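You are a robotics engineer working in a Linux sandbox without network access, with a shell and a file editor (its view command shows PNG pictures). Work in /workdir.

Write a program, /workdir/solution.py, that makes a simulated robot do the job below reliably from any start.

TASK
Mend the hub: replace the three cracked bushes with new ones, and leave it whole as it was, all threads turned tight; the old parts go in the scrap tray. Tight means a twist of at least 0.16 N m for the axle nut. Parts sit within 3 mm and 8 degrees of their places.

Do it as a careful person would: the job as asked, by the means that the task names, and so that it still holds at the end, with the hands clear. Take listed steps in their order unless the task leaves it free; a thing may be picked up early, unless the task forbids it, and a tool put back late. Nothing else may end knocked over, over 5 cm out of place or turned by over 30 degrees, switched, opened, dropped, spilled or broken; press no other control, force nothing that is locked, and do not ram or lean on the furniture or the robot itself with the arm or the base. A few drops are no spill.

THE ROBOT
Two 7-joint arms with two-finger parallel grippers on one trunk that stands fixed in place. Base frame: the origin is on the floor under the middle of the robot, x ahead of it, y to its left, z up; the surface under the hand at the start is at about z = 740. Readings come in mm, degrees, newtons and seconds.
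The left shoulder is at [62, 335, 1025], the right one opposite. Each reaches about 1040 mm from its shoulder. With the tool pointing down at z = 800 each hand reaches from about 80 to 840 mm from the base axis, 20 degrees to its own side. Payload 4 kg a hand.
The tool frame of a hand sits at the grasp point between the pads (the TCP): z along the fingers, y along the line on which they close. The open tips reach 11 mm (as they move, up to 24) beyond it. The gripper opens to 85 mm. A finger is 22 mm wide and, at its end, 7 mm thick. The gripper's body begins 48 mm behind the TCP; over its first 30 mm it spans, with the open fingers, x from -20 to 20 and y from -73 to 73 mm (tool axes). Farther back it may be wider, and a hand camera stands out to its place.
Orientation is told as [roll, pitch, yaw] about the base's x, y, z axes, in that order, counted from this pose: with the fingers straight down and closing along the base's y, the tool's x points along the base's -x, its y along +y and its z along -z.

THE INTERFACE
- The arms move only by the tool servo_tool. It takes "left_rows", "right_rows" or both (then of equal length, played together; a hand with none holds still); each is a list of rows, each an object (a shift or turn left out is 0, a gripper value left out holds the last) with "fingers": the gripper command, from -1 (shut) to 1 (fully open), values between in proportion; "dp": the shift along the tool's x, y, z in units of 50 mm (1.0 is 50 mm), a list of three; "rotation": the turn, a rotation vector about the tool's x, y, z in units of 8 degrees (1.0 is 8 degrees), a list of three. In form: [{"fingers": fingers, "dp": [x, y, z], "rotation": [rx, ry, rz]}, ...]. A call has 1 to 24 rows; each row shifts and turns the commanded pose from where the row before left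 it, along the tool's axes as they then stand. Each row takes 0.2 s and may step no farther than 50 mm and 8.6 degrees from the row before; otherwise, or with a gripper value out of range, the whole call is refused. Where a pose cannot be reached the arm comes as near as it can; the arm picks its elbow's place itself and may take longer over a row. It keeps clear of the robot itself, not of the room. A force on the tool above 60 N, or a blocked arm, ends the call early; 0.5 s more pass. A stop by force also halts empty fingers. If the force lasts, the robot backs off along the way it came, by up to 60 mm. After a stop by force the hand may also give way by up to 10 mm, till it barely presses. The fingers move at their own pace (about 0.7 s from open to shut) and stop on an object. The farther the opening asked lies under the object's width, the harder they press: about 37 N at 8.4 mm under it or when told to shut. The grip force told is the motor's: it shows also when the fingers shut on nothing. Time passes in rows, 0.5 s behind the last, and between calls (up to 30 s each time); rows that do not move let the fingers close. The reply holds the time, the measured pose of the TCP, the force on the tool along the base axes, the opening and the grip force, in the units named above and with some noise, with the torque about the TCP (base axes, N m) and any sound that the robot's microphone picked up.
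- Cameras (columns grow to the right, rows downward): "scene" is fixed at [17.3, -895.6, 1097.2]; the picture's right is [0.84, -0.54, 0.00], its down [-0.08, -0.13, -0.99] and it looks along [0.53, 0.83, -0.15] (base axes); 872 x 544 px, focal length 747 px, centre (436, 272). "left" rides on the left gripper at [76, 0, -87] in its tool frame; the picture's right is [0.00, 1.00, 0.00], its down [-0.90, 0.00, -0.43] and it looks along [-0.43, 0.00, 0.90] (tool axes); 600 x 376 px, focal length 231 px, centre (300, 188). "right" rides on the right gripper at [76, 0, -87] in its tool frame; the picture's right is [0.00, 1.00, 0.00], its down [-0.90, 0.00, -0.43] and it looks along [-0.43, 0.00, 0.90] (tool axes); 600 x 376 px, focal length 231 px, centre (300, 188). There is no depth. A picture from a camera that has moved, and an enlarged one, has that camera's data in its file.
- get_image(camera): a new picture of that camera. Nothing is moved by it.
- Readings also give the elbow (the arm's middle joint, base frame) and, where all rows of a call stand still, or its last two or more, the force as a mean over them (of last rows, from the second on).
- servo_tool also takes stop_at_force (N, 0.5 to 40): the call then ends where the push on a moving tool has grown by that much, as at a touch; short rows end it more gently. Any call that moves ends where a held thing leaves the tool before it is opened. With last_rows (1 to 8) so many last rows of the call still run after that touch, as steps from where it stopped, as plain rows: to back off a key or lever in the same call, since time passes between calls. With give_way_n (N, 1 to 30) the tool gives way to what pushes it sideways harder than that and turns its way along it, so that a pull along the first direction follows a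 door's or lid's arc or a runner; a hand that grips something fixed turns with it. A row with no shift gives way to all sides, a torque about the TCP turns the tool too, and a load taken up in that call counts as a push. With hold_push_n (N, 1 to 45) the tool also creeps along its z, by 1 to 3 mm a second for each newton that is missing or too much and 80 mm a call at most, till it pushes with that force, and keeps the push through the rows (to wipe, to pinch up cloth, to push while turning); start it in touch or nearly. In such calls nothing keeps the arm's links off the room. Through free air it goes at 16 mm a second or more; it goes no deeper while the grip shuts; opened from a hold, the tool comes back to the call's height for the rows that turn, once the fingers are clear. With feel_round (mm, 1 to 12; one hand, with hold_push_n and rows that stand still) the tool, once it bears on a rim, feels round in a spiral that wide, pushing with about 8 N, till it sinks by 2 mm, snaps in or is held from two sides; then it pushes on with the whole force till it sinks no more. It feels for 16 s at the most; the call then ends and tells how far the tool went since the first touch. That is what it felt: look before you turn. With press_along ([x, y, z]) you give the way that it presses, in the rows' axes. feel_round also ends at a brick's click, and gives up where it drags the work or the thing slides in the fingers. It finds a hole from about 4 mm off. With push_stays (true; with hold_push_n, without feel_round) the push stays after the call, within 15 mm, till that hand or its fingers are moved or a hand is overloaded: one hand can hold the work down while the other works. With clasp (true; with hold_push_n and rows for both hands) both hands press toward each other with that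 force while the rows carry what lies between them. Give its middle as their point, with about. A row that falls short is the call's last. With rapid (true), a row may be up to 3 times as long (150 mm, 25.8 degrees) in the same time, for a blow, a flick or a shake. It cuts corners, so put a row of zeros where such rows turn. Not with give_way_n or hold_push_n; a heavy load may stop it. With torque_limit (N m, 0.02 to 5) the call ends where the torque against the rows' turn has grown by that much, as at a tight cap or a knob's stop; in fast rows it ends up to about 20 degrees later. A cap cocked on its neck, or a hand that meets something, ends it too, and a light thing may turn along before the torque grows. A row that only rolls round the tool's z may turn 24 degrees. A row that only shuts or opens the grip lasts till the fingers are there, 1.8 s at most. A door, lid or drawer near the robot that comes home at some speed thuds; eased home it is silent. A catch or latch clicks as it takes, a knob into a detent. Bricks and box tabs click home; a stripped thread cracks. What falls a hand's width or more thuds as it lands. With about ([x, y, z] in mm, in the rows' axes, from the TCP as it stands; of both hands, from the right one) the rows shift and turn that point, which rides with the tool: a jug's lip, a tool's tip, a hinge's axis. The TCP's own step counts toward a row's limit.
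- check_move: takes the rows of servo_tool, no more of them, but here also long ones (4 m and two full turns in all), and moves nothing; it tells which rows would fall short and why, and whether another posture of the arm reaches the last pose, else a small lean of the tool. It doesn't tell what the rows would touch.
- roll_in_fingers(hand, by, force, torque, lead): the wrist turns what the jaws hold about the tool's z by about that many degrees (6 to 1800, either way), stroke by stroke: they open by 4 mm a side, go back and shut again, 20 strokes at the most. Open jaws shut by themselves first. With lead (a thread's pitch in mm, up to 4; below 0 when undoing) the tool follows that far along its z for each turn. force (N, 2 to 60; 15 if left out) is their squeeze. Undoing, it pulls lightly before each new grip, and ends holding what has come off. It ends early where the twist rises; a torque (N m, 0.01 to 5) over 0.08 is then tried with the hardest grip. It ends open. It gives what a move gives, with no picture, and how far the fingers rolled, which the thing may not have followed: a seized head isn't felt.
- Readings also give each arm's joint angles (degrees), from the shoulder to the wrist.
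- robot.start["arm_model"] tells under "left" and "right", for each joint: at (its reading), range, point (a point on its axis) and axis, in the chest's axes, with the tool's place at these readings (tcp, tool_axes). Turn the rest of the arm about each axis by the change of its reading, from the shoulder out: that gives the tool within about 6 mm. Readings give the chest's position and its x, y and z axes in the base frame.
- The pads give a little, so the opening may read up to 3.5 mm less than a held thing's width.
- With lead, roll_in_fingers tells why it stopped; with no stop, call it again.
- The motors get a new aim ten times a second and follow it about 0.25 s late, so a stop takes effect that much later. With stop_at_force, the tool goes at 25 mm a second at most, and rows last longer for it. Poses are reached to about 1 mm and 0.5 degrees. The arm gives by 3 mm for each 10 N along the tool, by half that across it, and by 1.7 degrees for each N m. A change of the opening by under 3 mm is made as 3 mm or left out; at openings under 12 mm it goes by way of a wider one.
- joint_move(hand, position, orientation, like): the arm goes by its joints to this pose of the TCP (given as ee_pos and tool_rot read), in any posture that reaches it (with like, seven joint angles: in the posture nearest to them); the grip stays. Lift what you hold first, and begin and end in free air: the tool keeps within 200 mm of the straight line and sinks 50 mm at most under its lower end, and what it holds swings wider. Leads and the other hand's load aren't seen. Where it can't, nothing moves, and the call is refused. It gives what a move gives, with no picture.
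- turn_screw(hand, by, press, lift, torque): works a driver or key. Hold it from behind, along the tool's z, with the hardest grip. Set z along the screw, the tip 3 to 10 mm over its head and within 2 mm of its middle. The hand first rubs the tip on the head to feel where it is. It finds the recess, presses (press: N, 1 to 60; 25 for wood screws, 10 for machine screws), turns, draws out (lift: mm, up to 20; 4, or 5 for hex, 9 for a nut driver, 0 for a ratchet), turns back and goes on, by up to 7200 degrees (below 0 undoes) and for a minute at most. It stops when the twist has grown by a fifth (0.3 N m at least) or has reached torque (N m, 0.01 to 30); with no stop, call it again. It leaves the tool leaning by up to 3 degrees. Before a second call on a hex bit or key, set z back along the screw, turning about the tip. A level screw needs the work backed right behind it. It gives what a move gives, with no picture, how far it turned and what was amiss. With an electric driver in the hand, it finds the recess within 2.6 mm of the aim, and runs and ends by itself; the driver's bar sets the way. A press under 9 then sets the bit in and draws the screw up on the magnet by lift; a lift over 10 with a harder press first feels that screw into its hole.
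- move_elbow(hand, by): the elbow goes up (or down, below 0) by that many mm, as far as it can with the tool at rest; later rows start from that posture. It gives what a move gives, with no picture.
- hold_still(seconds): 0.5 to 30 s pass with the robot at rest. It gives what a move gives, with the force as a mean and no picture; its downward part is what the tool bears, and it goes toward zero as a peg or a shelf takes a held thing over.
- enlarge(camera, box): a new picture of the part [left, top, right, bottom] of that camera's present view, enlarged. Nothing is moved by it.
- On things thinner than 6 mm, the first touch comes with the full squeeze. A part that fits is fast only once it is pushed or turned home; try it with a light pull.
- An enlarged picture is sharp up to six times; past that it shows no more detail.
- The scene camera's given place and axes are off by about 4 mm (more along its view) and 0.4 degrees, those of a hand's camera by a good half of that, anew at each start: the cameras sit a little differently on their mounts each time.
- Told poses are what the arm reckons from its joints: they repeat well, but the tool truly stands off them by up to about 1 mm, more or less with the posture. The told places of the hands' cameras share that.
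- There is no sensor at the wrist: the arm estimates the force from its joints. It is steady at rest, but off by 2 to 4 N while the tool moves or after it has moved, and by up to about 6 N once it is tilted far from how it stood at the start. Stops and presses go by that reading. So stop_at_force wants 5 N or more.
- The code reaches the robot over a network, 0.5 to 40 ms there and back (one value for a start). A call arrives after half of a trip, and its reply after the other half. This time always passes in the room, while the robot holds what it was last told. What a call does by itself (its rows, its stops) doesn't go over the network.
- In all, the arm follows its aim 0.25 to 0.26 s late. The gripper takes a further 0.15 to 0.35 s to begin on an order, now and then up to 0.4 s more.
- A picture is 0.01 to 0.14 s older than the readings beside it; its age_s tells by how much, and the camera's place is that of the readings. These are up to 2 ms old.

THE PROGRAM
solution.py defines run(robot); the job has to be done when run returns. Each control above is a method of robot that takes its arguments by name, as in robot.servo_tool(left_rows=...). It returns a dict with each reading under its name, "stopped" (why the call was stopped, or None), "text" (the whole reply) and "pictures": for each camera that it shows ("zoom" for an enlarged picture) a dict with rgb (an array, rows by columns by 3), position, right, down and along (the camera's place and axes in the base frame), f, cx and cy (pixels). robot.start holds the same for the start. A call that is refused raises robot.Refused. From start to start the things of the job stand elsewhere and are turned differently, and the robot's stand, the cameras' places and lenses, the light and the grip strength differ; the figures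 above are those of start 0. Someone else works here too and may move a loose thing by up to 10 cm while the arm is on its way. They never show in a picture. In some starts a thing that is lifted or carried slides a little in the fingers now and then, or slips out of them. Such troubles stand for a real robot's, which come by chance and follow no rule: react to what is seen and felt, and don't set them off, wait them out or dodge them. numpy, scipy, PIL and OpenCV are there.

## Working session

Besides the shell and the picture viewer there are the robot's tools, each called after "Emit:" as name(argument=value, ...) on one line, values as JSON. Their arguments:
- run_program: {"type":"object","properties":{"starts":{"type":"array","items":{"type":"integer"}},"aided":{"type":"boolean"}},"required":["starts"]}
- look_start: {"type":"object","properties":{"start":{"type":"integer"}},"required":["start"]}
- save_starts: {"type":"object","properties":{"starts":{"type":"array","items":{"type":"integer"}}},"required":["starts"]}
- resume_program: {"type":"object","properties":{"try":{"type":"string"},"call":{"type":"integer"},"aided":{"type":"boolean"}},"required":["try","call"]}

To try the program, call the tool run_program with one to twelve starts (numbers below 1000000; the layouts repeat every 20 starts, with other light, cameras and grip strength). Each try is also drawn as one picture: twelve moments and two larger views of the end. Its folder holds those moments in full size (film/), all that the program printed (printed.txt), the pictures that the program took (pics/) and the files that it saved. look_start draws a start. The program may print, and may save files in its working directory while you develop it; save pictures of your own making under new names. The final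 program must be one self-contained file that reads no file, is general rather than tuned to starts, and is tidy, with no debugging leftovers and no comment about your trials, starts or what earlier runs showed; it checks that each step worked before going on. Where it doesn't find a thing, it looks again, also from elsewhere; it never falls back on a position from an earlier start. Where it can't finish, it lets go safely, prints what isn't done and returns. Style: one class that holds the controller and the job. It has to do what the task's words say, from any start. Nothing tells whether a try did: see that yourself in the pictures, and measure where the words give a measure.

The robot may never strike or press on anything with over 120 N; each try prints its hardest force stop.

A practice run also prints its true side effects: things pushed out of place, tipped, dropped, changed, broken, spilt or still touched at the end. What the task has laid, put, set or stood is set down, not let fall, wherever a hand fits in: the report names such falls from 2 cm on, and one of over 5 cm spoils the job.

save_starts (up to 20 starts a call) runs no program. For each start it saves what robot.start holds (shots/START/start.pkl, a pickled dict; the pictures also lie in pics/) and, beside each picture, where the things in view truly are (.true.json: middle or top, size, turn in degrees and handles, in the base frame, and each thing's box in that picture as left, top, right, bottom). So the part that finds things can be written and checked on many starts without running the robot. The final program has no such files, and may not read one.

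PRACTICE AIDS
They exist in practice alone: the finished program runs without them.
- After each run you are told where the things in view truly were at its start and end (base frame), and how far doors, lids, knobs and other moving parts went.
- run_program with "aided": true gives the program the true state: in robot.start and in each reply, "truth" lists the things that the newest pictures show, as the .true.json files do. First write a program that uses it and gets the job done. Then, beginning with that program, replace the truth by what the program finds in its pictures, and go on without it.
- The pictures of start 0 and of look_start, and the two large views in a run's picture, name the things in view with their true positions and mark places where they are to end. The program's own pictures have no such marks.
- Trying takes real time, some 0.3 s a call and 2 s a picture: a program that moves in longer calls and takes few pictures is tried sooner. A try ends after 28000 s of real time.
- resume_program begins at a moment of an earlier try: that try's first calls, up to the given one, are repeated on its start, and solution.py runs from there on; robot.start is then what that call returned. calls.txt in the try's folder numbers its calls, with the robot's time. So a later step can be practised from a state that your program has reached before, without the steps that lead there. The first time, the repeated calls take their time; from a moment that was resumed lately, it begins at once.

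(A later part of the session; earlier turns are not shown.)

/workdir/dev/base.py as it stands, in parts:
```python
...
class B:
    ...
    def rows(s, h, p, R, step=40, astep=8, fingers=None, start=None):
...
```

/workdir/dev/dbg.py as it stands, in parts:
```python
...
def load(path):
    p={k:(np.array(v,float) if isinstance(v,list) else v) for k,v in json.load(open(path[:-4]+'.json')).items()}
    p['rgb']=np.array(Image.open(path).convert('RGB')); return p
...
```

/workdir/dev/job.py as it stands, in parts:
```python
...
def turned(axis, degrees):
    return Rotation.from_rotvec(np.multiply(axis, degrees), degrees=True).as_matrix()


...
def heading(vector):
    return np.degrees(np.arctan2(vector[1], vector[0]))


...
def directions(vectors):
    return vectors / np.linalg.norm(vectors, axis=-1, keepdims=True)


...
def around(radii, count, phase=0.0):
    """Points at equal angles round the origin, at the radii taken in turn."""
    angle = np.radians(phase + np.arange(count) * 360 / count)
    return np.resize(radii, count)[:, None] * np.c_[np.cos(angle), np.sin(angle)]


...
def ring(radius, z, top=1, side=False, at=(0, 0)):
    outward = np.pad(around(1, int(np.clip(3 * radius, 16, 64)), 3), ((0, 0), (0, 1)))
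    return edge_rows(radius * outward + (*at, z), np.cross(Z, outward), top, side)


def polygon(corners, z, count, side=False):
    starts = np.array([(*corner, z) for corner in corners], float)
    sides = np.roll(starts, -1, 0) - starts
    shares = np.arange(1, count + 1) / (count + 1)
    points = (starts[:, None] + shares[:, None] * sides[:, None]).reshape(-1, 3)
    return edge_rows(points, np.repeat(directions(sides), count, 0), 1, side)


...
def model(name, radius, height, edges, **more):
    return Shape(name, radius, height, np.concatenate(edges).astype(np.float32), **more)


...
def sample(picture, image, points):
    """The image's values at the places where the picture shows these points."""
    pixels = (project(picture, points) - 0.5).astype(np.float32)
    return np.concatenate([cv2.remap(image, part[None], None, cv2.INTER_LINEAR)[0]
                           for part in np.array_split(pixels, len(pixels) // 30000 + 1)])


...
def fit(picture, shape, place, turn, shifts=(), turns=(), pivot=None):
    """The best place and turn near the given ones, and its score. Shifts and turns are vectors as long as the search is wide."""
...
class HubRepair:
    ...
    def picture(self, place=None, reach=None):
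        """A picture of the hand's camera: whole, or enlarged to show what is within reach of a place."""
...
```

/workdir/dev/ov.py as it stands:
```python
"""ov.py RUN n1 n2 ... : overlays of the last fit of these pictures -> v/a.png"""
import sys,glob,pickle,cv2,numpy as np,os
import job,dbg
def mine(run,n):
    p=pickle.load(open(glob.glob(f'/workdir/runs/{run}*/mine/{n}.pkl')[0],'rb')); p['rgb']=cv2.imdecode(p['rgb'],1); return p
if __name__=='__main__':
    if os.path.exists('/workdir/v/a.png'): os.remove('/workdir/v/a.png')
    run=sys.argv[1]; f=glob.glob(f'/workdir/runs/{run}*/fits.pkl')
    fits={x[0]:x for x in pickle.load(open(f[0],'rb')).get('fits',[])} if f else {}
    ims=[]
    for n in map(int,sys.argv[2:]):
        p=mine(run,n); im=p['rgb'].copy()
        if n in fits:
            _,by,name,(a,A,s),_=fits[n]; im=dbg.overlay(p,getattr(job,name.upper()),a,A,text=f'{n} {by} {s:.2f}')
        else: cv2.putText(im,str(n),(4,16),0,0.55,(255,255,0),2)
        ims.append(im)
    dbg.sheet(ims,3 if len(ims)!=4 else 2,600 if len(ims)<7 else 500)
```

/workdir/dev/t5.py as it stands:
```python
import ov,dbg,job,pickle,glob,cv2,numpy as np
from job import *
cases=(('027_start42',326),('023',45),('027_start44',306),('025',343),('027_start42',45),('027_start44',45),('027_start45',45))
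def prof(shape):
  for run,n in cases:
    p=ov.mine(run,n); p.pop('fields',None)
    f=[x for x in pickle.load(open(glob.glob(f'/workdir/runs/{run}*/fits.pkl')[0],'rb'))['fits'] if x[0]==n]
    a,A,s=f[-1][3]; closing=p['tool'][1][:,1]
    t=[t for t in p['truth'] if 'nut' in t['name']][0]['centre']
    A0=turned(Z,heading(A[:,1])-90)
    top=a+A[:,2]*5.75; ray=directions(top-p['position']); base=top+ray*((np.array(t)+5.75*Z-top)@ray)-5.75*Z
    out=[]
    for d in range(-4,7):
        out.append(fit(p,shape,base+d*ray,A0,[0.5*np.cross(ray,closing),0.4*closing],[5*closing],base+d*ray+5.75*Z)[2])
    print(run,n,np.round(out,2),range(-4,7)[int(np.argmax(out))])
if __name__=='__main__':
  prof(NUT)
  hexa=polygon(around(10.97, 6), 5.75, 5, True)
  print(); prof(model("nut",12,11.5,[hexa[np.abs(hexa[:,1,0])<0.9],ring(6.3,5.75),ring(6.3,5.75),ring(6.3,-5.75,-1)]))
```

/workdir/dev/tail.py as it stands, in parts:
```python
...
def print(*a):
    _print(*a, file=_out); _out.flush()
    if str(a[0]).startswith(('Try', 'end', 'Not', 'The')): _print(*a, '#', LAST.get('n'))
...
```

View /workdir/v/a.png

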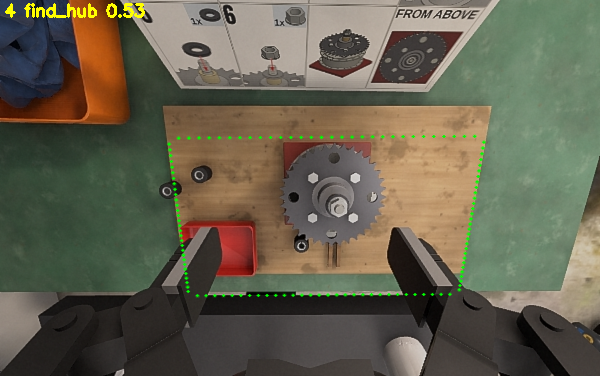

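```bash
cd /workdir/dev; grep -H "gauge nut" ../runs/027*/dev.txt | awk '{print $1,$2}' | uniq; python3 - <<'E'
import t5,numpy as np
from job import *
t5.cases=t5.cases[:5]
hexa=polygon(around(10.97, 6), 5.75, 5, True)
def cut(e):
    e=np.concatenate(e); return [e[np.abs(e[:,0,1])<8.5]]
def verticals():
    c=np.pad(around(10.97,6),((0,0),(0,1))); rows=[]
    for p in c:
        n=p/np.linalg.norm(p)
        for z in (-2,0,2,4): rows.append([p+z*Z,Z,turned(Z,15)@n,turned(Z,-15)@n])
    return np.array(rows)
base=[hexa, ring(6.3, 5.75), ring(6.3, -5.75, -1),ring(12, -3.8, 0, True), ring(12, -5.5, -1, True)]
import job
def run(name,edges):
    print(name)
    for run,n in t5.cases:
        p=t5.ov.mine(run,n); p.pop('fields',None)
        f=[x for x in t5.pickle.load(open(t5.glob.glob(f'/workdir/runs/{run}*/fits.pkl')[0],'rb'))['fits'] if x[0]==n]
        a,A,s=f[-1][3]; closing=p['tool'][1][:,1]
        t=[t for t in p['truth'] if 'nut' in t['name']][0]['centre']
        A0=turned(Z,heading(A[:,1])-90); e=np.concatenate(edges)
        shape=model('nut',12,11.5,[e[np.abs(e[:,0]@A0.T@closing)<8.5]])
        top=a+A[:,2]*5.75; ray=directions(top-p['position']); b=top+ray*((np.array(t)+5.75*Z-top)@ray)-5.75*Z
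        out=[fit(p,shape,b+d*ray,A0,[0.5*np.cross(ray,closing),0.4*closing],[5*closing],b+d*ray+5.75*Z)[2] for d in range(-4,7)]
        print(' ',run,n,np.round(out,2),range(-4,7)[int(np.argmax(out))])
run('cut',base)
run('cut+vert+hole',base+[verticals(),ring(6.3,5.75),polygon(around(10.97,6),-3.3,4,True)])
run('no flange',[hexa,ring(6.3,5.75),ring(6.3,5.75)])
E
```

```text
../runs/027_start42/dev.txt: fit#45
../runs/027_start42/dev.txt: fit#326
../runs/027_start44/dev.txt: fit#44
../runs/027_start44/dev.txt: fit#306
../runs/027_start45/dev.txt: fit#45
cut
  027_start42 326 [0.73 0.84 0.93 0.97 0.96 0.92 0.86 0.84 0.82 0.82 0.81] -1
  023 45 [0.82 0.81 0.9  1.01 1.05 1.03 0.98 0.96 0.92 0.87 0.82] 0
  027_start44 306 [0.63 0.64 0.67 0.77 0.83 0.84 0.79 0.78 0.77 0.72 0.68] 1
  025 343 [0.74 0.74 0.73 0.84 0.89 0.89 0.85 0.83 0.81 0.76 0.71] 0
  027_start42 45 [0.79 0.79 0.78 0.88 0.98 1.02 1.01 0.95 0.91 0.89 0.85] 1
cut+vert+hole
  027_start42 326 [0.7  0.77 0.82 0.84 0.81 0.77 0.74 0.72 0.71 0.7  0.69] -1
  023 45 [0.69 0.73 0.81 0.88 0.9  0.87 0.81 0.79 0.76 0.72 0.69] 0
  027_start44 306 [0.54 0.58 0.65 0.72 0.76 0.74 0.68 0.64 0.63 0.59 0.56] 0
  025 343 [0.63 0.65 0.68 0.76 0.79 0.78 0.74 0.71 0.7  0.66 0.62] 0
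  027_start42 45 [0.65 0.68 0.72 0.79 0.86 0.88 0.86 0.8  0.75 0.73 0.7 ] 1
no flange
  027_start42 326 [0.92 0.95 0.97 0.99 0.99 0.99 0.98 0.97 0.95 0.93 0.9 ] 0
  023 45 [0.95 0.99 1.01 1.03 1.04 1.04 1.03 1.02 1.   0.97 0.94] 0
  027_start44 306 [0.72 0.75 0.78 0.8  0.82 0.83 0.83 0.82 0.8  0.78 0.75] 1
  025 343 [0.83 0.87 0.9  0.92 0.93 0.93 0.93 0.92 0.9  0.87 0.85] 1
  027_start42 45 [0.86 0.9  0.94 0.97 1.   1.02 1.03 1.02 1.02 1.   0.98] 2
```

```bash
cd /workdir/dev; cat > t6.py <<'E'
import ov,job,pickle,glob,sys,numpy as np,collections
from job import *
def rust2(picture,shape,place,turn):
    near=np.sign((picture["position"]-place)@turn[:,2])*shape.height
    pts=np.concatenate([ring(0.75*shape.radius,z*near)[:,0] for z in (0.45,0.25)])
    r,g,b=np.median(sample(picture,picture['rgb'],place+pts@turn.T),0); return (r-b)/(r+b+40),(r-g)/(r+g+40),(r+g+b)/3
for g in sys.argv[1:]:
  for d in sorted(glob.glob(f'/workdir/runs/{g}*/fits.pkl')):
    run=d.split('/')[3]; D=collections.defaultdict(list)
    for n,by,name,(a,A,s),_ in pickle.load(open(d,'rb'))['fits']:
        if by!='look_at' or s<0.45: continue
        p=ov.mine(run,n); tr=[t for t in p['truth'] if name in t['name'] and np.linalg.norm(a-t['centre'])<8]
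        D[tr[0]['name'].replace(' bush','').split()[-1] if tr else 'FALSE'].append(rust2(p,getattr(job,name.upper()),a,A))
    print(run,' '.join(f"{k} {np.array(v)[:,0].min():.2f}..{np.array(v)[:,0].max():.2f}" for k,v in D.items()))
E
python3 t6.py 023 025 027; grep -h "spot#4 " ../runs/027*/dev.txt
```

```text
023_start15 nut 0.01..0.02 washer 0.00..0.02 collar 0.30..0.33 carrier 0.02..0.05 cracked 0.26..0.30 damper 0.02..0.06 FALSE 0.00..0.00
025_start15 damper 0.02..0.06 carrier 0.02..0.05 collar 0.32..0.34 washer 0.01..0.01 nut 0.01..0.02 cracked 0.26..0.31
027_start40 nut -0.02..-0.02
027_start41 nut 0.03..0.03
027_start42 nut 0.10..0.11 washer 0.08..0.10 collar 0.23..0.40 carrier 0.11..0.14 cracked 0.32..0.42 damper 0.08..0.11 FALSE 0.25..0.48
027_start44 nut 0.01..0.03 washer 0.00..0.01 collar 0.07..0.33 carrier 0.00..0.05 cracked 0.28..0.33 damper 0.01..0.02
027_start45 nut -0.02..-0.02 washer -0.04..-0.03 collar 0.18..0.23 carrier -0.04..-0.02 cracked 0.26..0.29 damper -0.02..-0.01
027_start47 nut -0.01..-0.01
    spot#4 carrier [([455.0, -192.0, 844.0], 0, 0.72, 0.0)]
    spot#4 carrier [([452.0, -147.0, 844.0], 0, 0.78, 0.04)]
    spot#4 carrier [([504.0, -147.0, 844.0], 0, 0.8, 0.1)]
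    spot#4 carrier [([555.0, -94.0, 844.0], 0, 0.8, 0.01)]
    spot#4 carrier [([508.0, -46.0, 844.0], 0, 0.79, -0.02)]
    spot#4 carrier [([455.0, -196.0, 844.0], 0, 0.64, -0.01)]
```

```bash
cd /workdir; wc -l dev/job.py; sed -n 1,330p dev/job.py
```

```text
1051 dev/job.py
"""Mends the rear hub: takes it apart, changes its three cracked bushes and builds it up again.

The right hand does the work. Its camera finds the parts by fitting edge models to enlarged pictures.
Lengths are in mm and angles in degrees. A pose of the hand is [x, y, z, yaw, lean]; a lean above 0
raises the hand's camera. A thing has a place (its middle) and a turn (its axes as columns).
"""
from collections import namedtuple
from contextlib import suppress
from dataclasses import dataclass, field

import cv2
import numpy as np
from scipy.optimize import minimize
from scipy.spatial import KDTree
from scipy.spatial.transform import Rotation

X, Y, Z = LEVEL = np.eye(3)
UP = np.array([0, 0, 1.0, 0, 0])

TABLE_TOP, BOARD_TOP, TRAY_FLOOR, PLATE_TOP, HUB_TOP, AXLE_TOP = 740, 752, 756, 764, 826, 904
SEAT_HEIGHT = {"bush": 825, "carrier": 844, "collar": 876, "washer": 886, "nut": 893.75}
POCKET_CIRCLE = 41
THREAD_PITCH, THREAD_START = 1.75, 904
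NUT_TORQUE = 0.4

WRIST_LENGTH, WRIST_RANGE = 309, (340, 722)
HOVER = 35
VIEWPOINTS = ((0, -180), (130, -270), (-130, -90), (130, -90), (-130, -270))

Shape = namedtuple("Shape", "name radius height edges walls symmetry width depth", defaults=((), 0, 0, 0))


@dataclass(eq=False)
class Thing:
    """What is known of a thing; hold is its place and turn in the tool's axes while it is in the fingers."""
    name: str
    shape: Shape = None
    place: np.ndarray = None
    turn: np.ndarray = field(default_factory=LEVEL.copy)
    hold: tuple = None
    cracked: bool = False


# Geometry

def turned(axis, degrees):
    return Rotation.from_rotvec(np.multiply(axis, degrees), degrees=True).as_matrix()


def rotation_vector(turn):
    return Rotation.from_matrix(turn).as_rotvec(degrees=True)


def heading(vector):
    return np.degrees(np.arctan2(vector[1], vector[0]))


def wrapped(angle, period=360):
    return (angle + period / 2) % period - period / 2


def tilt(turn):
    return np.degrees(np.arccos(np.clip(turn[2, 2], -1, 1)))


def lying(turn):
    return 45 < tilt(turn) < 135


def apart(a, b):
    """The distance of places as seen from above."""
    return np.linalg.norm(np.asarray(a)[..., :2] - np.asarray(b)[..., :2], axis=-1)


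def directions(vectors):
    return vectors / np.linalg.norm(vectors, axis=-1, keepdims=True)


def grid(*axes):
    return np.stack(np.meshgrid(*axes), -1).reshape(-1, len(axes)).astype(float)


def around(radii, count, phase=0.0):
    """Points at equal angles round the origin, at the radii taken in turn."""
    angle = np.radians(phase + np.arange(count) * 360 / count)
    return np.resize(radii, count)[:, None] * np.c_[np.cos(angle), np.sin(angle)]


def tool_turn(pose):
    return turned(Z, pose[3]) @ turned(Y, pose[4]) @ np.diag([-1, 1, -1])


def prism(thing, top, at=(0, 0), half=(0, 0), radius=0):
    """An upright obstacle whose outline is a rounded rectangle in the thing's axes."""
    return [*(thing.place + thing.turn @ (*at, 0))[:2], np.radians(heading(thing.turn[:, 0])), *half, radius, top]


def gaps(points, prisms):
    """The sideways distance of each point from each prism, below 0 inside it."""
    x, y, angle, half_x, half_y, radius, _ = prisms.T
    dx, dy = points[:, :1] - x, points[:, 1:2] - y
    u = np.abs(dx * np.cos(angle) + dy * np.sin(angle)) - half_x
    v = np.abs(dy * np.cos(angle) - dx * np.sin(angle)) - half_y
    return np.hypot(np.maximum(u, 0), np.maximum(v, 0)) + np.minimum(np.maximum(u, v), 0) - radius


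def tip_reach(opening):
    """How far the fingertips stand beyond the TCP."""
    return np.interp(opening, (17, 28, 44, 60, 85), (24.2, 23.6, 22, 19, 11))


def hand_points(opening):
    """Points on the edges and lower faces of the boxes that enclose the hand, in tool axes."""
    y = opening / 2
    boxes = [(-20, 20, -min(y + 42, 73), min(y + 42, 73), -78, -44), (-42, 42, -42, 42, -200, -74),
             (40, 100, -23, 23, -180, -67), (-60, -37, -19, 19, -112, -67)]
    for side in (1, -1):
        boxes += [(-11, 11, side * y, side * (y + 13), -12, tip_reach(opening)),
                  (-19, 19, side * y, side * (y + 26), -48, -10)]
    points = []
    for box in np.reshape(boxes, (-1, 3, 2)):
        block = grid(*(np.linspace(a, b, int(abs(b - a) / 8) + 2) for a, b in box))
        faces = (block[:, :, None] == box).any(2)
        points.append(block[(faces.sum(1) > 1) | (block[:, 2] == box[2, 1])])
    return np.concatenate(points)


# Edge models of the parts

def edge_rows(points, tangents, top, side):
    """Edge samples: the point, its tangent and the normals of the faces from which it can be seen."""
    outward = np.cross(tangents, Z)
    flat = np.broadcast_to(Z * top, points.shape)
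    return np.stack([points, tangents, flat if top else outward, outward if side else flat], 1)


def ring(radius, z, top=1, side=False, at=(0, 0)):
    outward = np.pad(around(1, int(np.clip(3 * radius, 16, 64)), 3), ((0, 0), (0, 1)))
    return edge_rows(radius * outward + (*at, z), np.cross(Z, outward), top, side)


def polygon(corners, z, count, side=False):
    starts = np.array([(*corner, z) for corner in corners], float)
    sides = np.roll(starts, -1, 0) - starts
    shares = np.arange(1, count + 1) / (count + 1)
    points = (starts[:, None] + shares[:, None] * sides[:, None]).reshape(-1, 3)
    return edge_rows(points, np.repeat(directions(sides), count, 0), 1, side)


def rectangle(x, y, z, count):
    return polygon([(x, y), (-x, y), (-x, -y), (x, -y)], z, count)


def both_ends(*rings):
    return [ring(radius, end * z, end, side) for radius, z, side in rings for end in (1, -1)]


def model(name, radius, height, edges, **more):
    return Shape(name, radius, height, np.concatenate(edges).astype(np.float32), **more)


BUSH = model("bush", 14, 26, both_ends((14, 11.6, True), (12.6, 13, False), (7.5, 13, False), (5.4, 12, False)),
             walls=[(14, -11, 11)], width=28, depth=10.5)
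COLLAR = model("collar", 11, 16, both_ends((11, 7.8, True), (7.4, 8, False), (6.4, 7, False)),
               walls=[(11, -7, 7)], width=22, depth=12)
WASHER = model("washer", 15, 4, both_ends((14.9, 1.8, True), (7.2, 2, False)), width=30, depth=6)
NUT = model("nut", 12, 11.5, [polygon(around(10.97, 6), 5.75, 5, True), ring(6.3, 5.75), ring(6.3, -5.75, -1),
                              ring(12, -3.8, 0, True), ring(12, -5.5, -1, True)], symmetry=60, width=19, depth=8)
CARRIER = model("carrier", 74, 48, [ring(21, 24), ring(29.8, 3.7), ring(22.3, 4.8, 0, True),
                                    *[ring(7.7, 3.2, at=at) for at in around(55.7, 4)],
                                    *[ring(7, 9, at=at) for at in around(40.8, 4, 45)],
                                    polygon(around((75, 66.7), 72), 3.2, 1)], symmetry=90, width=44, depth=15)
TRAY = model("tray", 82, 30, [rectangle(65, 50, 15, 12), rectangle(62, 47, 15, 12)], symmetry=180)
BOARD = model("board", 322, 12, [rectangle(160, 280, 6, 30)], symmetry=180)


def extent(shape, turn, sign):
    """How far a turned part reaches above (1) or below (-1) its middle."""
    upright = abs(turn[2, 2])
    return sign * (shape.height / 2 * upright + shape.radius * np.sqrt(max(1 - upright ** 2, 0)))


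def rests(shape):
    """The turns in which a part can come to rest."""
    standing = [turned(Z, yaw) for yaw in range(0, shape.symmetry or 1, 15)]
    if shape is NUT:
        return standing + [turn @ turned(X, 180) for turn in standing] + [turned(Z, yaw) @ turned(Y, 83) for yaw in range(0, 360, 20)]
    return standing + [turned(Z, yaw) @ turned(Y, 90) for yaw in range(0, 180, 15) if shape.walls]


# Vision

def project(picture, points):
    rays = np.asarray(points, float) - picture["position"]
    scale = picture["f"] / np.maximum(rays @ picture["along"], 1.0)
    return np.stack([picture["cx"] + scale * (rays @ picture["right"]), picture["cy"] + scale * (rays @ picture["down"])], -1)


def sample(picture, image, points):
    """The image's values at the places where the picture shows these points."""
    pixels = (project(picture, points) - 0.5).astype(np.float32)
    return np.concatenate([cv2.remap(image, part[None], None, cv2.INTER_LINEAR)[0]
                           for part in np.array_split(pixels, len(pixels) // 30000 + 1)])


def edge_field(picture, blur):
    """The picture's thin edges with their doubled direction, spread over so many pixels."""
    fields = picture.setdefault("fields", {})
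    if not fields:
        light = cv2.GaussianBlur(np.log(picture["rgb"].astype(np.float32) + 25), (0, 0), 0.9)
        dx, dy = (cv2.Sobel(light, -1, *order) / 8 for order in ((1, 0), (0, 1)))
        thin = cv2.Canny(*((d * 1e4).astype(np.int16) for d in (dx, dy)), 60, 100, L2gradient=True) > 0
        doubled = ((dx + 1j * dy) ** 2).mean(2)
        doubled *= thin / (np.abs(doubled) + 0.012 ** 2)
        fields[0] = np.dstack([doubled.real, doubled.imag]).astype(np.float32)
    if blur not in fields:
        fields[blur] = cv2.GaussianBlur(fields[0], (0, 0), blur) * (2.5 * blur)
    return fields[blur]


def match(picture, shape, places, turns, blur):
    """How well the shape's visible edges lie on the picture's edges, up to about 1, for each of many poses."""
    camera = np.array([picture[k] for k in ("right", "down", "along")], np.float32)
    turns = (camera @ np.reshape(turns, (-1, 3, 3))).astype(np.float32)
    places = ((np.reshape(places, (-1, 3)) - picture["position"]) @ camera.T).astype(np.float32)[:, None]
    points, tangents, *normals = (shape.edges[:, k] @ turns.transpose(0, 2, 1) for k in range(4))
    points = points + places
    tangents = np.broadcast_to(tangents, points.shape)
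    seen = np.minimum(*((normal * points).sum(2) for normal in normals)) < -0.1 * points[..., 2]
    axis = turns[:, None, :, 2]
    for radius, low, high in shape.walls:
        across = np.cross(axis, places)
        across *= radius / (np.linalg.norm(across, axis=2, keepdims=True) + 1e-6)
        line = places + axis * np.linspace(low, high, len(shape.edges) // 30, dtype=np.float32)[:, None]
        outline = np.concatenate([line + across, line - across], 1)
        points = np.concatenate([points, outline], 1)
        tangents = np.concatenate([tangents, np.broadcast_to(axis, outline.shape)], 1)
        seen = np.concatenate([seen, np.ones(outline.shape[:2], bool)], 1)
    u, v = (points[..., k] / np.maximum(points[..., 2], 1) for k in (0, 1))
    du, dv = tangents[..., 0] - u * tangents[..., 2], tangents[..., 1] - v * tangents[..., 2]
    field = cv2.remap(edge_field(picture, blur), u * float(picture["f"]) + float(picture["cx"] - 0.5),
                      v * float(picture["f"]) + float(picture["cy"] - 0.5), cv2.INTER_LINEAR)
    agreement = (field[..., 0] * (dv * dv - du * du) - field[..., 1] * 2 * du * dv) / (du * du + dv * dv + 1e-6)
    return (np.tanh(agreement) * seen).sum(1) / np.maximum(seen.sum(1), 1) / np.tanh(1)


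def fit(picture, shape, place, turn, shifts=(), turns=(), pivot=None):
    """The best place and turn near the given ones, and its score. Shifts and turns are vectors as long as the search is wide."""
    pivot = place if pivot is None else pivot
    moves = np.array([(*shift, 0, 0, 0) for shift in shifts] + [(0, 0, 0, *spin) for spin in np.radians(turns)])
    points = place + shape.edges[:, 0] @ turn.T
    nudged = [points + 0.01 * (move[:3] + np.cross(move[3:], points - pivot)) for move in moves]
    pixels = 100 * np.linalg.norm(project(picture, nudged) - project(picture, points), axis=2).max(1)

    def poses(steps):
        move = np.reshape(steps / pixels, (-1, len(moves))) @ moves
        spin = Rotation.from_rotvec(move[:, 3:]).as_matrix()
        return pivot + move[:, :3] + spin @ (place - pivot), spin @ turn

    blur = 1.5
    while np.prod(2 * np.ceil(pixels / (1.5 * blur)) + 1) > 6000:
        blur *= 1.25
    trials = grid(*(np.linspace(-p, p, 2 * int(np.ceil(p / (1.5 * blur))) + 1) for p in pixels))
    steps = trials[np.argmax(match(picture, shape, *poses(trials), blur))]
    while True:
        simplex = steps + blur * np.vstack([np.zeros(len(steps)), np.eye(len(steps))])
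        best = minimize(lambda s: -match(picture, shape, *poses(s), blur)[0], steps, method="Nelder-Mead",
                        options={"initial_simplex": simplex, "xatol": 0.05 * blur, "fatol": 1e-3})
        steps = best.x
        if blur <= 1.5:
            return poses(steps)[0][0], poses(steps)[1][0], -best.fun
        blur = max(1.5, blur / 2.25)


def spot(picture, shape, supports, count):
    """The best few fits of a part that rests on any of these points, as (place, turn, score)."""
    if not len(supports):
        return []
    size = int(2 * shape.radius * picture["f"] / np.linalg.norm(supports.mean(0) - picture["position"]))
    edginess = cv2.blur(np.linalg.norm(edge_field(picture, 0), axis=2), (size, size)) * size
    supports = supports[sample(picture, edginess, supports + Z * shape.height / 2) > 1.2]
    if not len(supports):
        return []
    sparse, turns = shape._replace(edges=shape.edges[::3]), rests(shape)
    scores = np.array([match(picture, sparse, supports - Z * extent(shape, turn, -1), turn, 2.2) for turn in turns])
    found = []
    for _ in range(count):
        best = supports[scores.max(0).argmax()]
        near = apart(supports, best) < 0.8 * shape.radius
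        fits = []
        for k in np.argsort(-(scores * near).max(1))[:3]:
            place = supports[(scores[k] * near).argmax()] - Z * extent(shape, turns[k], -1)
            fits.append(fit(picture, shape, place, turns[k], [2 * X, 2 * Y], [8 * Z] if shape.symmetry or k else []))
        found.append(max(fits, key=lambda f: f[2]))
        scores[:, near] = 0
    return found


def rustiness(picture, place, turn):
    """How much redder than blue the rubber at the near end of a bush looks."""
    end = 12 * np.sign((picture["position"] - place) @ turn[:, 2])
    red, _, blue = np.median(sample(picture, picture["rgb"], place + ring(10.3, end)[:, 0] @ turn.T), 0)
    return (red - blue) / (red + blue + 40)


class HubRepair:
    def __init__(self, robot):
        self.robot = robot
        self.reading = robot.start
        self.shoulders = {hand: np.add(robot.start["chest position"], robot.start["arm_model"][hand]["point"][0] * (X + Y))
                          for hand in ("left", "right")}
        tcp, turn = self.tool()
        camera = robot.start["pictures"]["right"]
        self.lens = {k: camera[k] for k in ("f", "cx", "cy")}
        self.camera = {k: turn.T @ (camera[k] - tcp * (k == "position")) for k in ("position", "right", "down", "along")}
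        self.mount_error = np.zeros(3)
        self.aim = self.commanded = None
        self.cramped = False
        self.opening = self.reading["right_width"]
        self.board = self.hub = self.held = None
        self.tray = Thing("scrap tray", TRAY)
        self.stack = self.carrier, self.collar, self.washer, self.nut = [Thing(s.name, s) for s in (CARRIER, COLLAR, WASHER, NUT)]
        self.spares = [Thing("new bush", BUSH) for _ in range(3)]
        self.fitted = [Thing("old bush", BUSH) for _ in range(4)]
        self.parts = self.stack + self.spares + self.fitted
        self.pockets, self.blocked = [], []

    # The arm

    def tool(self):
```

```bash
cd /workdir; sed -n 330,700p dev/job.py
```

```text
    def tool(self):
        """The measured place and turn of the TCP."""
        turn = Rotation.from_euler("xyz", self.reading["right_tool_rot"], degrees=True).as_matrix()
        return np.array(self.reading["right_ee_pos"], float), turn @ np.diag([-1, 1, -1])

    def bearing(self, place):
        return heading(place[:2] - self.shoulders["right"][:2])

    def take_stock(self):
        """Go on from the pose at which the hand really stands."""
        tcp, turn = self.commanded = self.tool()
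        middle = self.bearing(tcp) - 180
        yaw = middle + wrapped(heading(turn[:, 1]) - 90 - middle)
        self.aim = np.array([*tcp, yaw, np.degrees(np.arctan2(turn[2, 0], -turn[2, 2]))])

    def unfold(self, hand, place, yaw):
        """Bring an arm to a pose by its joints, with the elbow up and in line with the hand."""
        side = 1 if hand == "right" else -1
        bearing = heading(np.subtract(place, self.shoulders[hand]))
        posture = [side * bearing, 25, 0, 90, 0, 65, wrapped(180 + side * (yaw - bearing))]
        self.reading = self.robot.joint_move(hand=hand, position=np.array(place, float).tolist(),
                                             orientation=[0, 0, wrapped(float(yaw))], like=np.array(posture).tolist())
        self.take_stock()

    def play(self, rows, **limits):
        """Play rows; True if one of the limits ended them. Any other stop, or a lost part, is an error."""
        self.reading = self.robot.servo_tool(right_rows=rows, **limits)
        stopped = self.reading["stopped"] or ""
        if self.held and ("left the tool" in stopped or self.reading["right_width"] < self.held.shape.width - 4):
            lost, self.held = self.held, None
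            raise RuntimeError(f"the {lost.name} left the fingers")
        if any("out of reach" in key for key in self.reading):
            self.cramped = True
            raise RuntimeError("the arm fell short")
        if stopped and "asked" not in stopped and "feel_round" not in limits:
            raise RuntimeError(stopped)
        return bool(stopped)

    def move(self, *poses, step=35, opening=None, **limits):
        """Go through the poses in straight lines; True if a touch ended the move."""
        askew = np.linalg.norm(rotation_vector(self.commanded[1].T @ tool_turn(self.aim)))
        way = [self.aim] if askew > 1.4 else []
        for start, end in zip((self.aim, *poses), poses):
            count = max(np.linalg.norm((end - start)[:3]) / step, np.abs(end - start)[3:].sum() / 7, 1)
            way += list(np.linspace(start, end, int(np.ceil(count - 1e-6)) + 1)[1:])
        fingers = {} if opening is None or opening == self.opening else {"fingers": float(opening / 42.5 - 1)}
        self.opening = opening or self.opening
        for stretch in np.array_split(way, (len(way) + 23) // 24):
            rows = []
            for self.aim in stretch:
                tcp, turn = self.commanded
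                self.commanded = self.aim[:3], tool_turn(self.aim)
                rows.append({"dp": (turn.T @ (self.aim[:3] - tcp) / 50).tolist(),
                             "rotation": (rotation_vector(turn.T @ self.commanded[1]) / 8).tolist(), **fingers})
            if self.play(rows, **limits):
                self.aim[2] = self.commanded[0][2] = self.tool()[0][2]
                return True
        return False

    def settle(self, *poses, **more):
        """A move in free air, after which the measured pose corrects the reckoning of the commanded one."""
        self.move(*poses, **more)
        (tcp, turn), (told_tcp, told_turn) = self.commanded, self.tool()
        self.commanded = (tcp + told_tcp) / 2, turn @ turned(rotation_vector(turn.T @ told_turn), 0.5)

    def grip(self, opening):
        self.opening = opening
        self.play([{"fingers": float(opening / 42.5 - 1)}])

    def roll(self, by, first=(), **limits):
        """Turn the upright hand about its axis, after some first rows; True if the twist ended the turn."""
        count = int(abs(by) / 23.5) + 1
        if self.play([*first, *[{"rotation": [0, 0, float(-by / count / 8)]}] * count], **limits):
            self.take_stock()
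            return True
        self.aim = self.aim + (0, 0, 0, by, 0)
        self.commanded = self.commanded[0], self.commanded[1] @ turned(Z, -by)
        return False

    def picture(self, place=None, reach=None):
        """A picture of the hand's camera: whole, or enlarged to show what is within reach of a place."""
        tcp, turn = self.tool()
        if place is None:
            picture = self.robot.get_image(camera="right")["pictures"]["right"]
        else:
            camera = {**self.lens, **{k: turn @ v + tcp * (k == "position") for k, v in self.camera.items()}}
            size = 2 * np.array([camera["cx"], camera["cy"]])
            depth = max((place - camera["position"]) @ camera["along"], 50)
            part = size * np.clip(reach * camera["f"] / depth / camera["cy"], 1 / 6, 1)
            corner = np.clip(project(camera, place) - part / 2, 0, size - part)
            box = np.round([*corner, *(corner + part)]).astype(int).tolist()
            picture = self.robot.enlarge(camera="right", box=box)["pictures"]["zoom"]
        return {**picture, "position": picture["position"] + turn @ self.mount_error}

    # Room for the hand

    def surfaces(self, skip=None):
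        """What a part can lie on, besides the table."""
        prisms = [prism(self.board, BOARD_TOP, half=(160, 280)), prism(self.hub, PLATE_TOP, half=(75, 75)),
                  prism(self.hub, HUB_TOP, radius=71)]
        if self.tray.place is not None:
            prisms.append(prism(self.tray, TRAY_FLOOR, half=(63, 48)))
        if self.carrier in self.known_parts(skip):
            prisms.append(prism(self.carrier, self.carrier.place[2] + 3.2, radius=75))
        return prisms

    def known_parts(self, skip=None):
        return [part for part in self.parts if part.place is not None and part is not skip and part is not self.held]

    def obstacles(self, skip=None):
        """All that the hand has to stay out of, with the card that leans behind the board."""
        prisms = self.surfaces(skip) + self.blocked
        prisms += [prism(self.hub, AXLE_TOP, radius=7), prism(self.hub, 760, (-140, -13), (27, 11))]
        prisms += [prism(self.board, TABLE_TOP + 1.8 * (d + 5), (320 + d, 0), (150, 330)) for d in range(0, 150, 10)]
        if self.tray.place is not None:
            for side in (1, -1):
                prisms += [prism(self.tray, 783, (63.5 * side, 0), (1.5, 50)), prism(self.tray, 783, (0, 48.5 * side), (65, 1.5))]
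        for part in self.known_parts(skip):
            if part.shape is CARRIER:
                prisms += [prism(part, part.place[2] + 9, at, radius=7) for at in around(40.8, 4, 45)]
                prisms.append(prism(part, part.place[2] + 24, radius=22))
            else:
                radius = part.shape.radius * (1 + 0.4 * np.sin(np.radians(tilt(part.turn))))
                prisms.append(prism(part, part.place[2] + extent(part.shape, part.turn, 1), radius=radius))
        return np.array(prisms)

    def basket_zone(self):
        """Where the washing basket may stand; the hand enters it only when it has to, and then feeling its way."""
        return np.array([prism(self.board, 845, (80, 485), (240, 150)), prism(self.board, 880, (80, 525), (240, 150))])

    def outline(self, opening):
        """Points of the hand and of what it holds, in tool axes."""
        if not self.held:
            return hand_points(opening)
        offset, turn = self.held.hold
        shape = self.held.shape
        rims = np.concatenate([ring(shape.radius, z)[:, 0] for z in np.linspace(-0.5, 0.5, 3) * shape.height])
        return np.vstack([hand_points(opening), offset + rims @ turn.T])

    def wrist(self, pose):
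        """Where the wrist is in this pose, counted from the shoulder."""
        return pose[:3] - WRIST_LENGTH * tool_turn(pose)[:, 2] - self.shoulders["right"]

    def reaches(self, pose):
        bearing = self.bearing(pose[:3])
        spans = np.linalg.norm([self.wrist(pose), self.wrist(pose + 2 * HOVER * UP)], axis=1)
        return bearing - 340 <= pose[3] <= bearing - 20 and WRIST_RANGE[0] < spans.min() and spans.max() < WRIST_RANGE[1]

    def roomiest(self, poses, outline, target=None):
        """Of these poses one that the arm reaches with room to spare, the first one's lean and a free view of the target."""
        obstacles, basket, enough = self.obstacles(target), self.basket_zone(), 12

        def room(points, prisms):
            tall = prisms[prisms[:, 6] > points[:, 2].min()]
            return np.where(points[:, 2:] < tall[:, 6], gaps(points, tall), enough).min(initial=enough)

        def cost(pose):
            return 0.25 * abs(pose[4] - poses[0][4]) + 0.005 * abs(pose[3] - self.aim[3])

        best, best_rating = None, -np.inf
        for pose in sorted(filter(self.reaches, poses), key=cost):
            if enough - cost(pose) <= best_rating:
                break
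            turn = tool_turn(pose)
            points = pose[:3] + outline @ turn.T
            spare = room(points, obstacles)
            rating = spare - cost(pose) - 0.3 * (enough - room(points, basket))
            if target:
                camera = pose[:3] + turn @ self.camera["position"] + HOVER * Z
                sight = np.linspace(camera, target.place + Z * target.shape.height / 2, 25)[:-4]
                rating -= 4 * (room(sight, obstacles) < 3)
            if spare > 0 and rating > best_rating:
                best, best_rating = pose, rating
        return best

    def within_reach(self, pose):
        """The pose, shifted toward or away from the shoulder as far as the arm needs it."""
        wrist = self.wrist(pose)
        span = np.sqrt(np.clip(wrist @ wrist, *np.square(WRIST_RANGE)) - wrist[2] ** 2)
        return pose + np.pad(wrist[:2] * (span / np.linalg.norm(wrist[:2]) - 1), (0, 3))

    def travel(self, goal, opening=None):
        """Go to a pose by the lowest arch that clears everything, loose things out of their known places included."""
        change = np.abs(goal - self.aim)
        if change.max() < 0.1 and opening in (None, self.opening):
            return
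        if apart(goal, self.aim) < 12 and change[3:].sum() < 10:
            return self.settle(goal, opening=opening)
        way = np.linspace(self.aim, goal, int(max(apart(goal, self.aim) / 28, change[3:].sum() / 6.5)) + 2)
        prisms = np.vstack([self.obstacles(), self.basket_zone()])
        outline = self.outline(max(opening or 0, self.reading["right_width"]))
        for _ in range(3):
            for k, pose in enumerate(way):
                pose[:] = self.within_reach(pose) if 0 < k < len(way) - 1 else pose
                points = pose[:3] + outline @ tool_turn(pose).T
                ground = np.where(gaps(points, prisms) < 20, prisms[:, 6], BOARD_TOP + 32).max(1)
                pose[2] += max((ground + 12 - points[:, 2]).max(), 0)
            for _ in range(len(way) ** 2):
                way[1:-1, 2] = np.maximum(way[1:-1, 2], (way[:-2, 2] + way[2:, 2]) / 2)
        if way[0, 2] > self.aim[2] + 3:
            self.move(way[0], opening=opening)
        self.settle(*way[1:], opening=opening)
        if way[-1, 2] > goal[2] and self.move(goal, step=5, stop_at_force=10):
            self.move(way[-1])
            raise RuntimeError("the hand met something on its way down")

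    # Finding things

    def overlook(self, shift=0, yaw=-180):
        """Hold the camera high over the hub, or to one side of it."""
        middle = self.hub.place if self.hub else np.array([540, -100, 0])
        pose = np.array([0, 0, 0, yaw, 13.0])
        pose[:3] = (middle[0], middle[1] + shift, 1170) - tool_turn(pose) @ self.camera["position"]
        (self.travel if self.hub else self.settle)(pose, opening=None if self.held else 85)

    def find_hub(self):
        for shift in (0, 120, -120):
            self.overlook(shift)
            picture = self.picture()
            place, turn, score = fit(picture, BOARD, np.array([500, -100, BOARD_TOP - 6.0]), LEVEL, [180 * X, 230 * Y], [15 * Z])
            supports = place + grid(np.arange(-100, 101, 3), np.arange(-220, 221, 3), [74]) @ turn.T
            sightings = spot(picture, CARRIER, supports, 1)
            if score > 0.5 and sightings and sightings[0][2] > 0.33:
                self.board, self.hub = Thing("board", BOARD, place, turn), Thing("hub", None, sightings[0][0], turn)
                self.carrier.turn = sightings[0][1]
                for part in self.stack:
                    part.place = self.seat(part.shape)
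                return
        raise RuntimeError("the hub is not to be seen")

    def find_tray(self):
        for shift in (0, 150, -150):
            self.overlook(shift)
            picture = self.picture()
            points = self.board.place + grid(np.arange(-240, 161, 4), np.arange(-380, 341, 4), [24]) @ self.board.turn.T
            red, green, blue = sample(picture, picture["rgb"], points).T.astype(float)
            points = points[(red > 2.2 * green) & (red > 2 * blue) & (np.abs(points - self.hub.place)[:, :2].max(1) > 90)]
            if len(points) > 200:
                guess = np.array([*np.median(points, 0)[:2], BOARD_TOP + TRAY.height / 2])
                place, turn, score = fit(picture, TRAY, guess, LEVEL, [30 * X, 30 * Y], [90 * Z])
                if score > 0.7:
                    return self.shift_tray(place, turn)
        raise RuntimeError("the scrap tray is not to be seen")

    def shift_tray(self, place, turn):
        """Note where the tray now stands; what lies in it has gone along."""
        spin = turned(Z, wrapped(heading(turn[:, 0]) - heading(self.tray.turn[:, 0]), 180))
        for part in filter(self.in_tray, self.known_parts()):
            part.place, part.turn = place + spin @ (part.place - self.tray.place), spin @ part.turn
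        self.tray.place, self.tray.turn = place, spin @ self.tray.turn

    def tray_stands(self):
        """Whether the tray, seen from close by, is still where it was."""
        place, turn, score = fit(self.picture(), TRAY, self.tray.place, self.tray.turn, [6 * X, 6 * Y], [4 * Z])
        if score > 0.42:
            self.shift_tray(place, turn)
        return score > 0.42

    def in_tray(self, thing):
        return self.tray.place is not None and (np.abs((thing.place - self.tray.place) @ self.tray.turn) < (55, 40, 12)).all()

    def sightings(self, thing, shift=0, yaw=-180):
        """Where one viewpoint shows things of this kind besides the known ones, as (place, turn, score), the best first."""
        self.overlook(shift, yaw)
        shape, surfaces, prisms, found = thing.shape, np.array(self.surfaces(thing)), self.obstacles(thing), []
        tcp, axes = self.tool()
        fingers = KDTree(directions(hand_points(self.opening) - self.camera["position"]))
        for cell in self.board.place + grid((-92, 96), shift + np.array([-265, 0, 265]), [6]) @ self.board.turn.T:
            supports = cell + grid(np.arange(-95, 96, 2.5), np.arange(-133, 135, 2.5), [0]) @ self.board.turn.T
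            supports[:, 2] = np.where(gaps(supports, surfaces) < 0, surfaces[:, 6], TABLE_TOP).max(1)
            blocked = ((gaps(supports, prisms) < 5) & (prisms[:, 6] > supports[:, 2:])).any(1)
            hidden = fingers.query(directions((supports - tcp) @ axes - self.camera["position"]))[0] < 0.07
            picture = self.picture(cell, 105 + shape.radius)
            found += [s for s in spot(picture, shape, supports[~blocked & ~hidden], 6) if self.right_kind(thing, picture, *s[:2])]
        found.sort(key=lambda sighting: -sighting[2])
        return [s for k, s in enumerate(found) if all(apart(s[0], better[0]) > 20 for better in found[:k])]

    def right_kind(self, thing, picture, place, turn):
        return thing.shape is not BUSH or (rustiness(picture, place, turn) > 0.15) == thing.cracked

    def look_at(self, thing, reach=10):
        """Measure a thing from close by; False if it is not within reach of where it is thought to be."""
        shape = thing.shape
        picture = self.picture(thing.place, 1.2 * shape.radius + reach)
        spin = [(30 if shape is NUT else 10) * Z] if shape.symmetry or lying(thing.turn) else []
        shifts = [X, Y, reach * Z] if self.captive(thing) else [reach * X, reach * Y]
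        place, turn, score = fit(picture, shape, thing.place, thing.turn, shifts, spin)
        if score < (0.5 if thing.cracked else 0.6) or not self.right_kind(thing, picture, place, turn):
            return False
        thing.place, thing.turn = place, turn
        return True

    def hover_over(self, thing):
        """Stand over a thing, ready to grasp it if there is room, and see whether it is there."""
        for rise in (0, 30, 70):
            pose = self.grasp_pose(thing, rise)
            if pose is not None:
                self.travel(pose + HOVER * UP, opening=thing.shape.width + 12)
                return self.look_at(thing)
        return False

    def locate(self, thing, seat=None):
        """Find a thing where it was last, on the seat for which it was bound, or anywhere else; end hovering over it."""
        if thing.place is not None and self.hover_over(thing):
            return
        if seat is not None and thing.hold:
            thing.place, thing.turn = seat, self.at_rest(thing.shape, LEVEL)
            if self.hover_over(thing):
                return
        thing.place = None
        self.find_tray()
        for doubt in (0.7, 0.5):
            for shift, yaw in VIEWPOINTS:
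                for thing.place, thing.turn, score in self.sightings(thing, shift, yaw)[:3]:
                    if score > doubt and self.hover_over(thing):
                        return
                thing.place = None
        raise RuntimeError(f"the {thing.name} is not to be found")

    def calibrate(self):
        """See the nut from three sides: what turns with the hand in these measures is the camera's mounting error."""
        pose = np.array([*self.hub.place[:2], AXLE_TOP + 45, self.bearing(self.hub.place) - 300, 0])
        self.travel(pose, opening=50)
        self.nut.place = self.seat(NUT)
        equations, measures = [], []
        for by in (0, 120, 120):
            self.roll(by)
            picture = self.picture(self.nut.place, 24)
            place, turn, _ = fit(picture, NUT, self.nut.place, self.nut.turn, [10 * X, 10 * Y], [30 * Z])
            ray = directions(place - picture["position"])
            place, self.nut.turn, score = fit(picture, NUT, place, turn, [X, Y, 7 * ray], [2 * Z])
            if score < 0.5:
                raise RuntimeError("the nut is not to be seen on the axle")
            equations.append(np.c_[X, Y, -self.tool()[1]])
            measures.append(place - SEAT_HEIGHT["nut"] * Z)
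        solution = np.linalg.lstsq(np.vstack(equations), np.concatenate(measures), rcond=None)[0]
        if np.abs(np.vstack(equations) @ solution - np.concatenate(measures)).max() > 1.2:
            raise RuntimeError("the views of the nut disagree")
        self.hub.place[:2] = solution[:2]
        self.mount_error += solution[2:]
        for part in self.stack:
            part.place = self.seat(part.shape)

    def seat(self, shape, offset=(0, 0)):
        return np.array([*(self.hub.place[:2] + offset), SEAT_HEIGHT[shape.name]])

    # Handling

    def grasp_pose(self, thing, rise=0):
        """A pose from which to grip a thing, or None. What is not upright is taken leaning, so that it can be stood up."""
        shape, axis = thing.shape, thing.turn[:, 2]

        def pose(lean, yaw):
            turn = tool_turn((0, 0, 0, yaw, lean))
            if lying(thing.turn):
                contact, beyond = thing.place - 0.15 * shape.height * turned(Z, yaw) @ X, 4.5
            else:
                depth = min(shape.depth * (1 + (abs(lean) > 20)), shape.height + 2.5 * self.captive(thing) - 0.5)
                contact = thing.place + Z * (shape.height - depth) / 2
                beyond = (depth / 2 - 11 * abs(turn[2, 0])) / -turn[2, 2]
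            return np.array([*(contact + turn[:, 2] * (beyond - tip_reach(shape.width)) + rise * Z), yaw, lean])

        if lying(thing.turn):
            first = heading(-axis)
            choices = [((-30, -35, -20, -10, 0, 15, 30), 360 if shape is NUT else 180), ((0, 15, -15, 30, -30), 90)]
        else:
            first = heading(thing.turn[:, 1]) - 90 if shape.symmetry else self.aim[3]
            choices = [((-30,) if shape is NUT and axis[2] < 0 else (0, 8, -8, 16, -16, 28, -28), shape.symmetry or 15)]
        for leans, step in choices:
            poses = [pose(lean, yaw) for lean, yaw in grid(leans, first + np.arange(-720, 361, step))]
            best = self.roomiest(poses, hand_points(shape.width + 12), thing)
```

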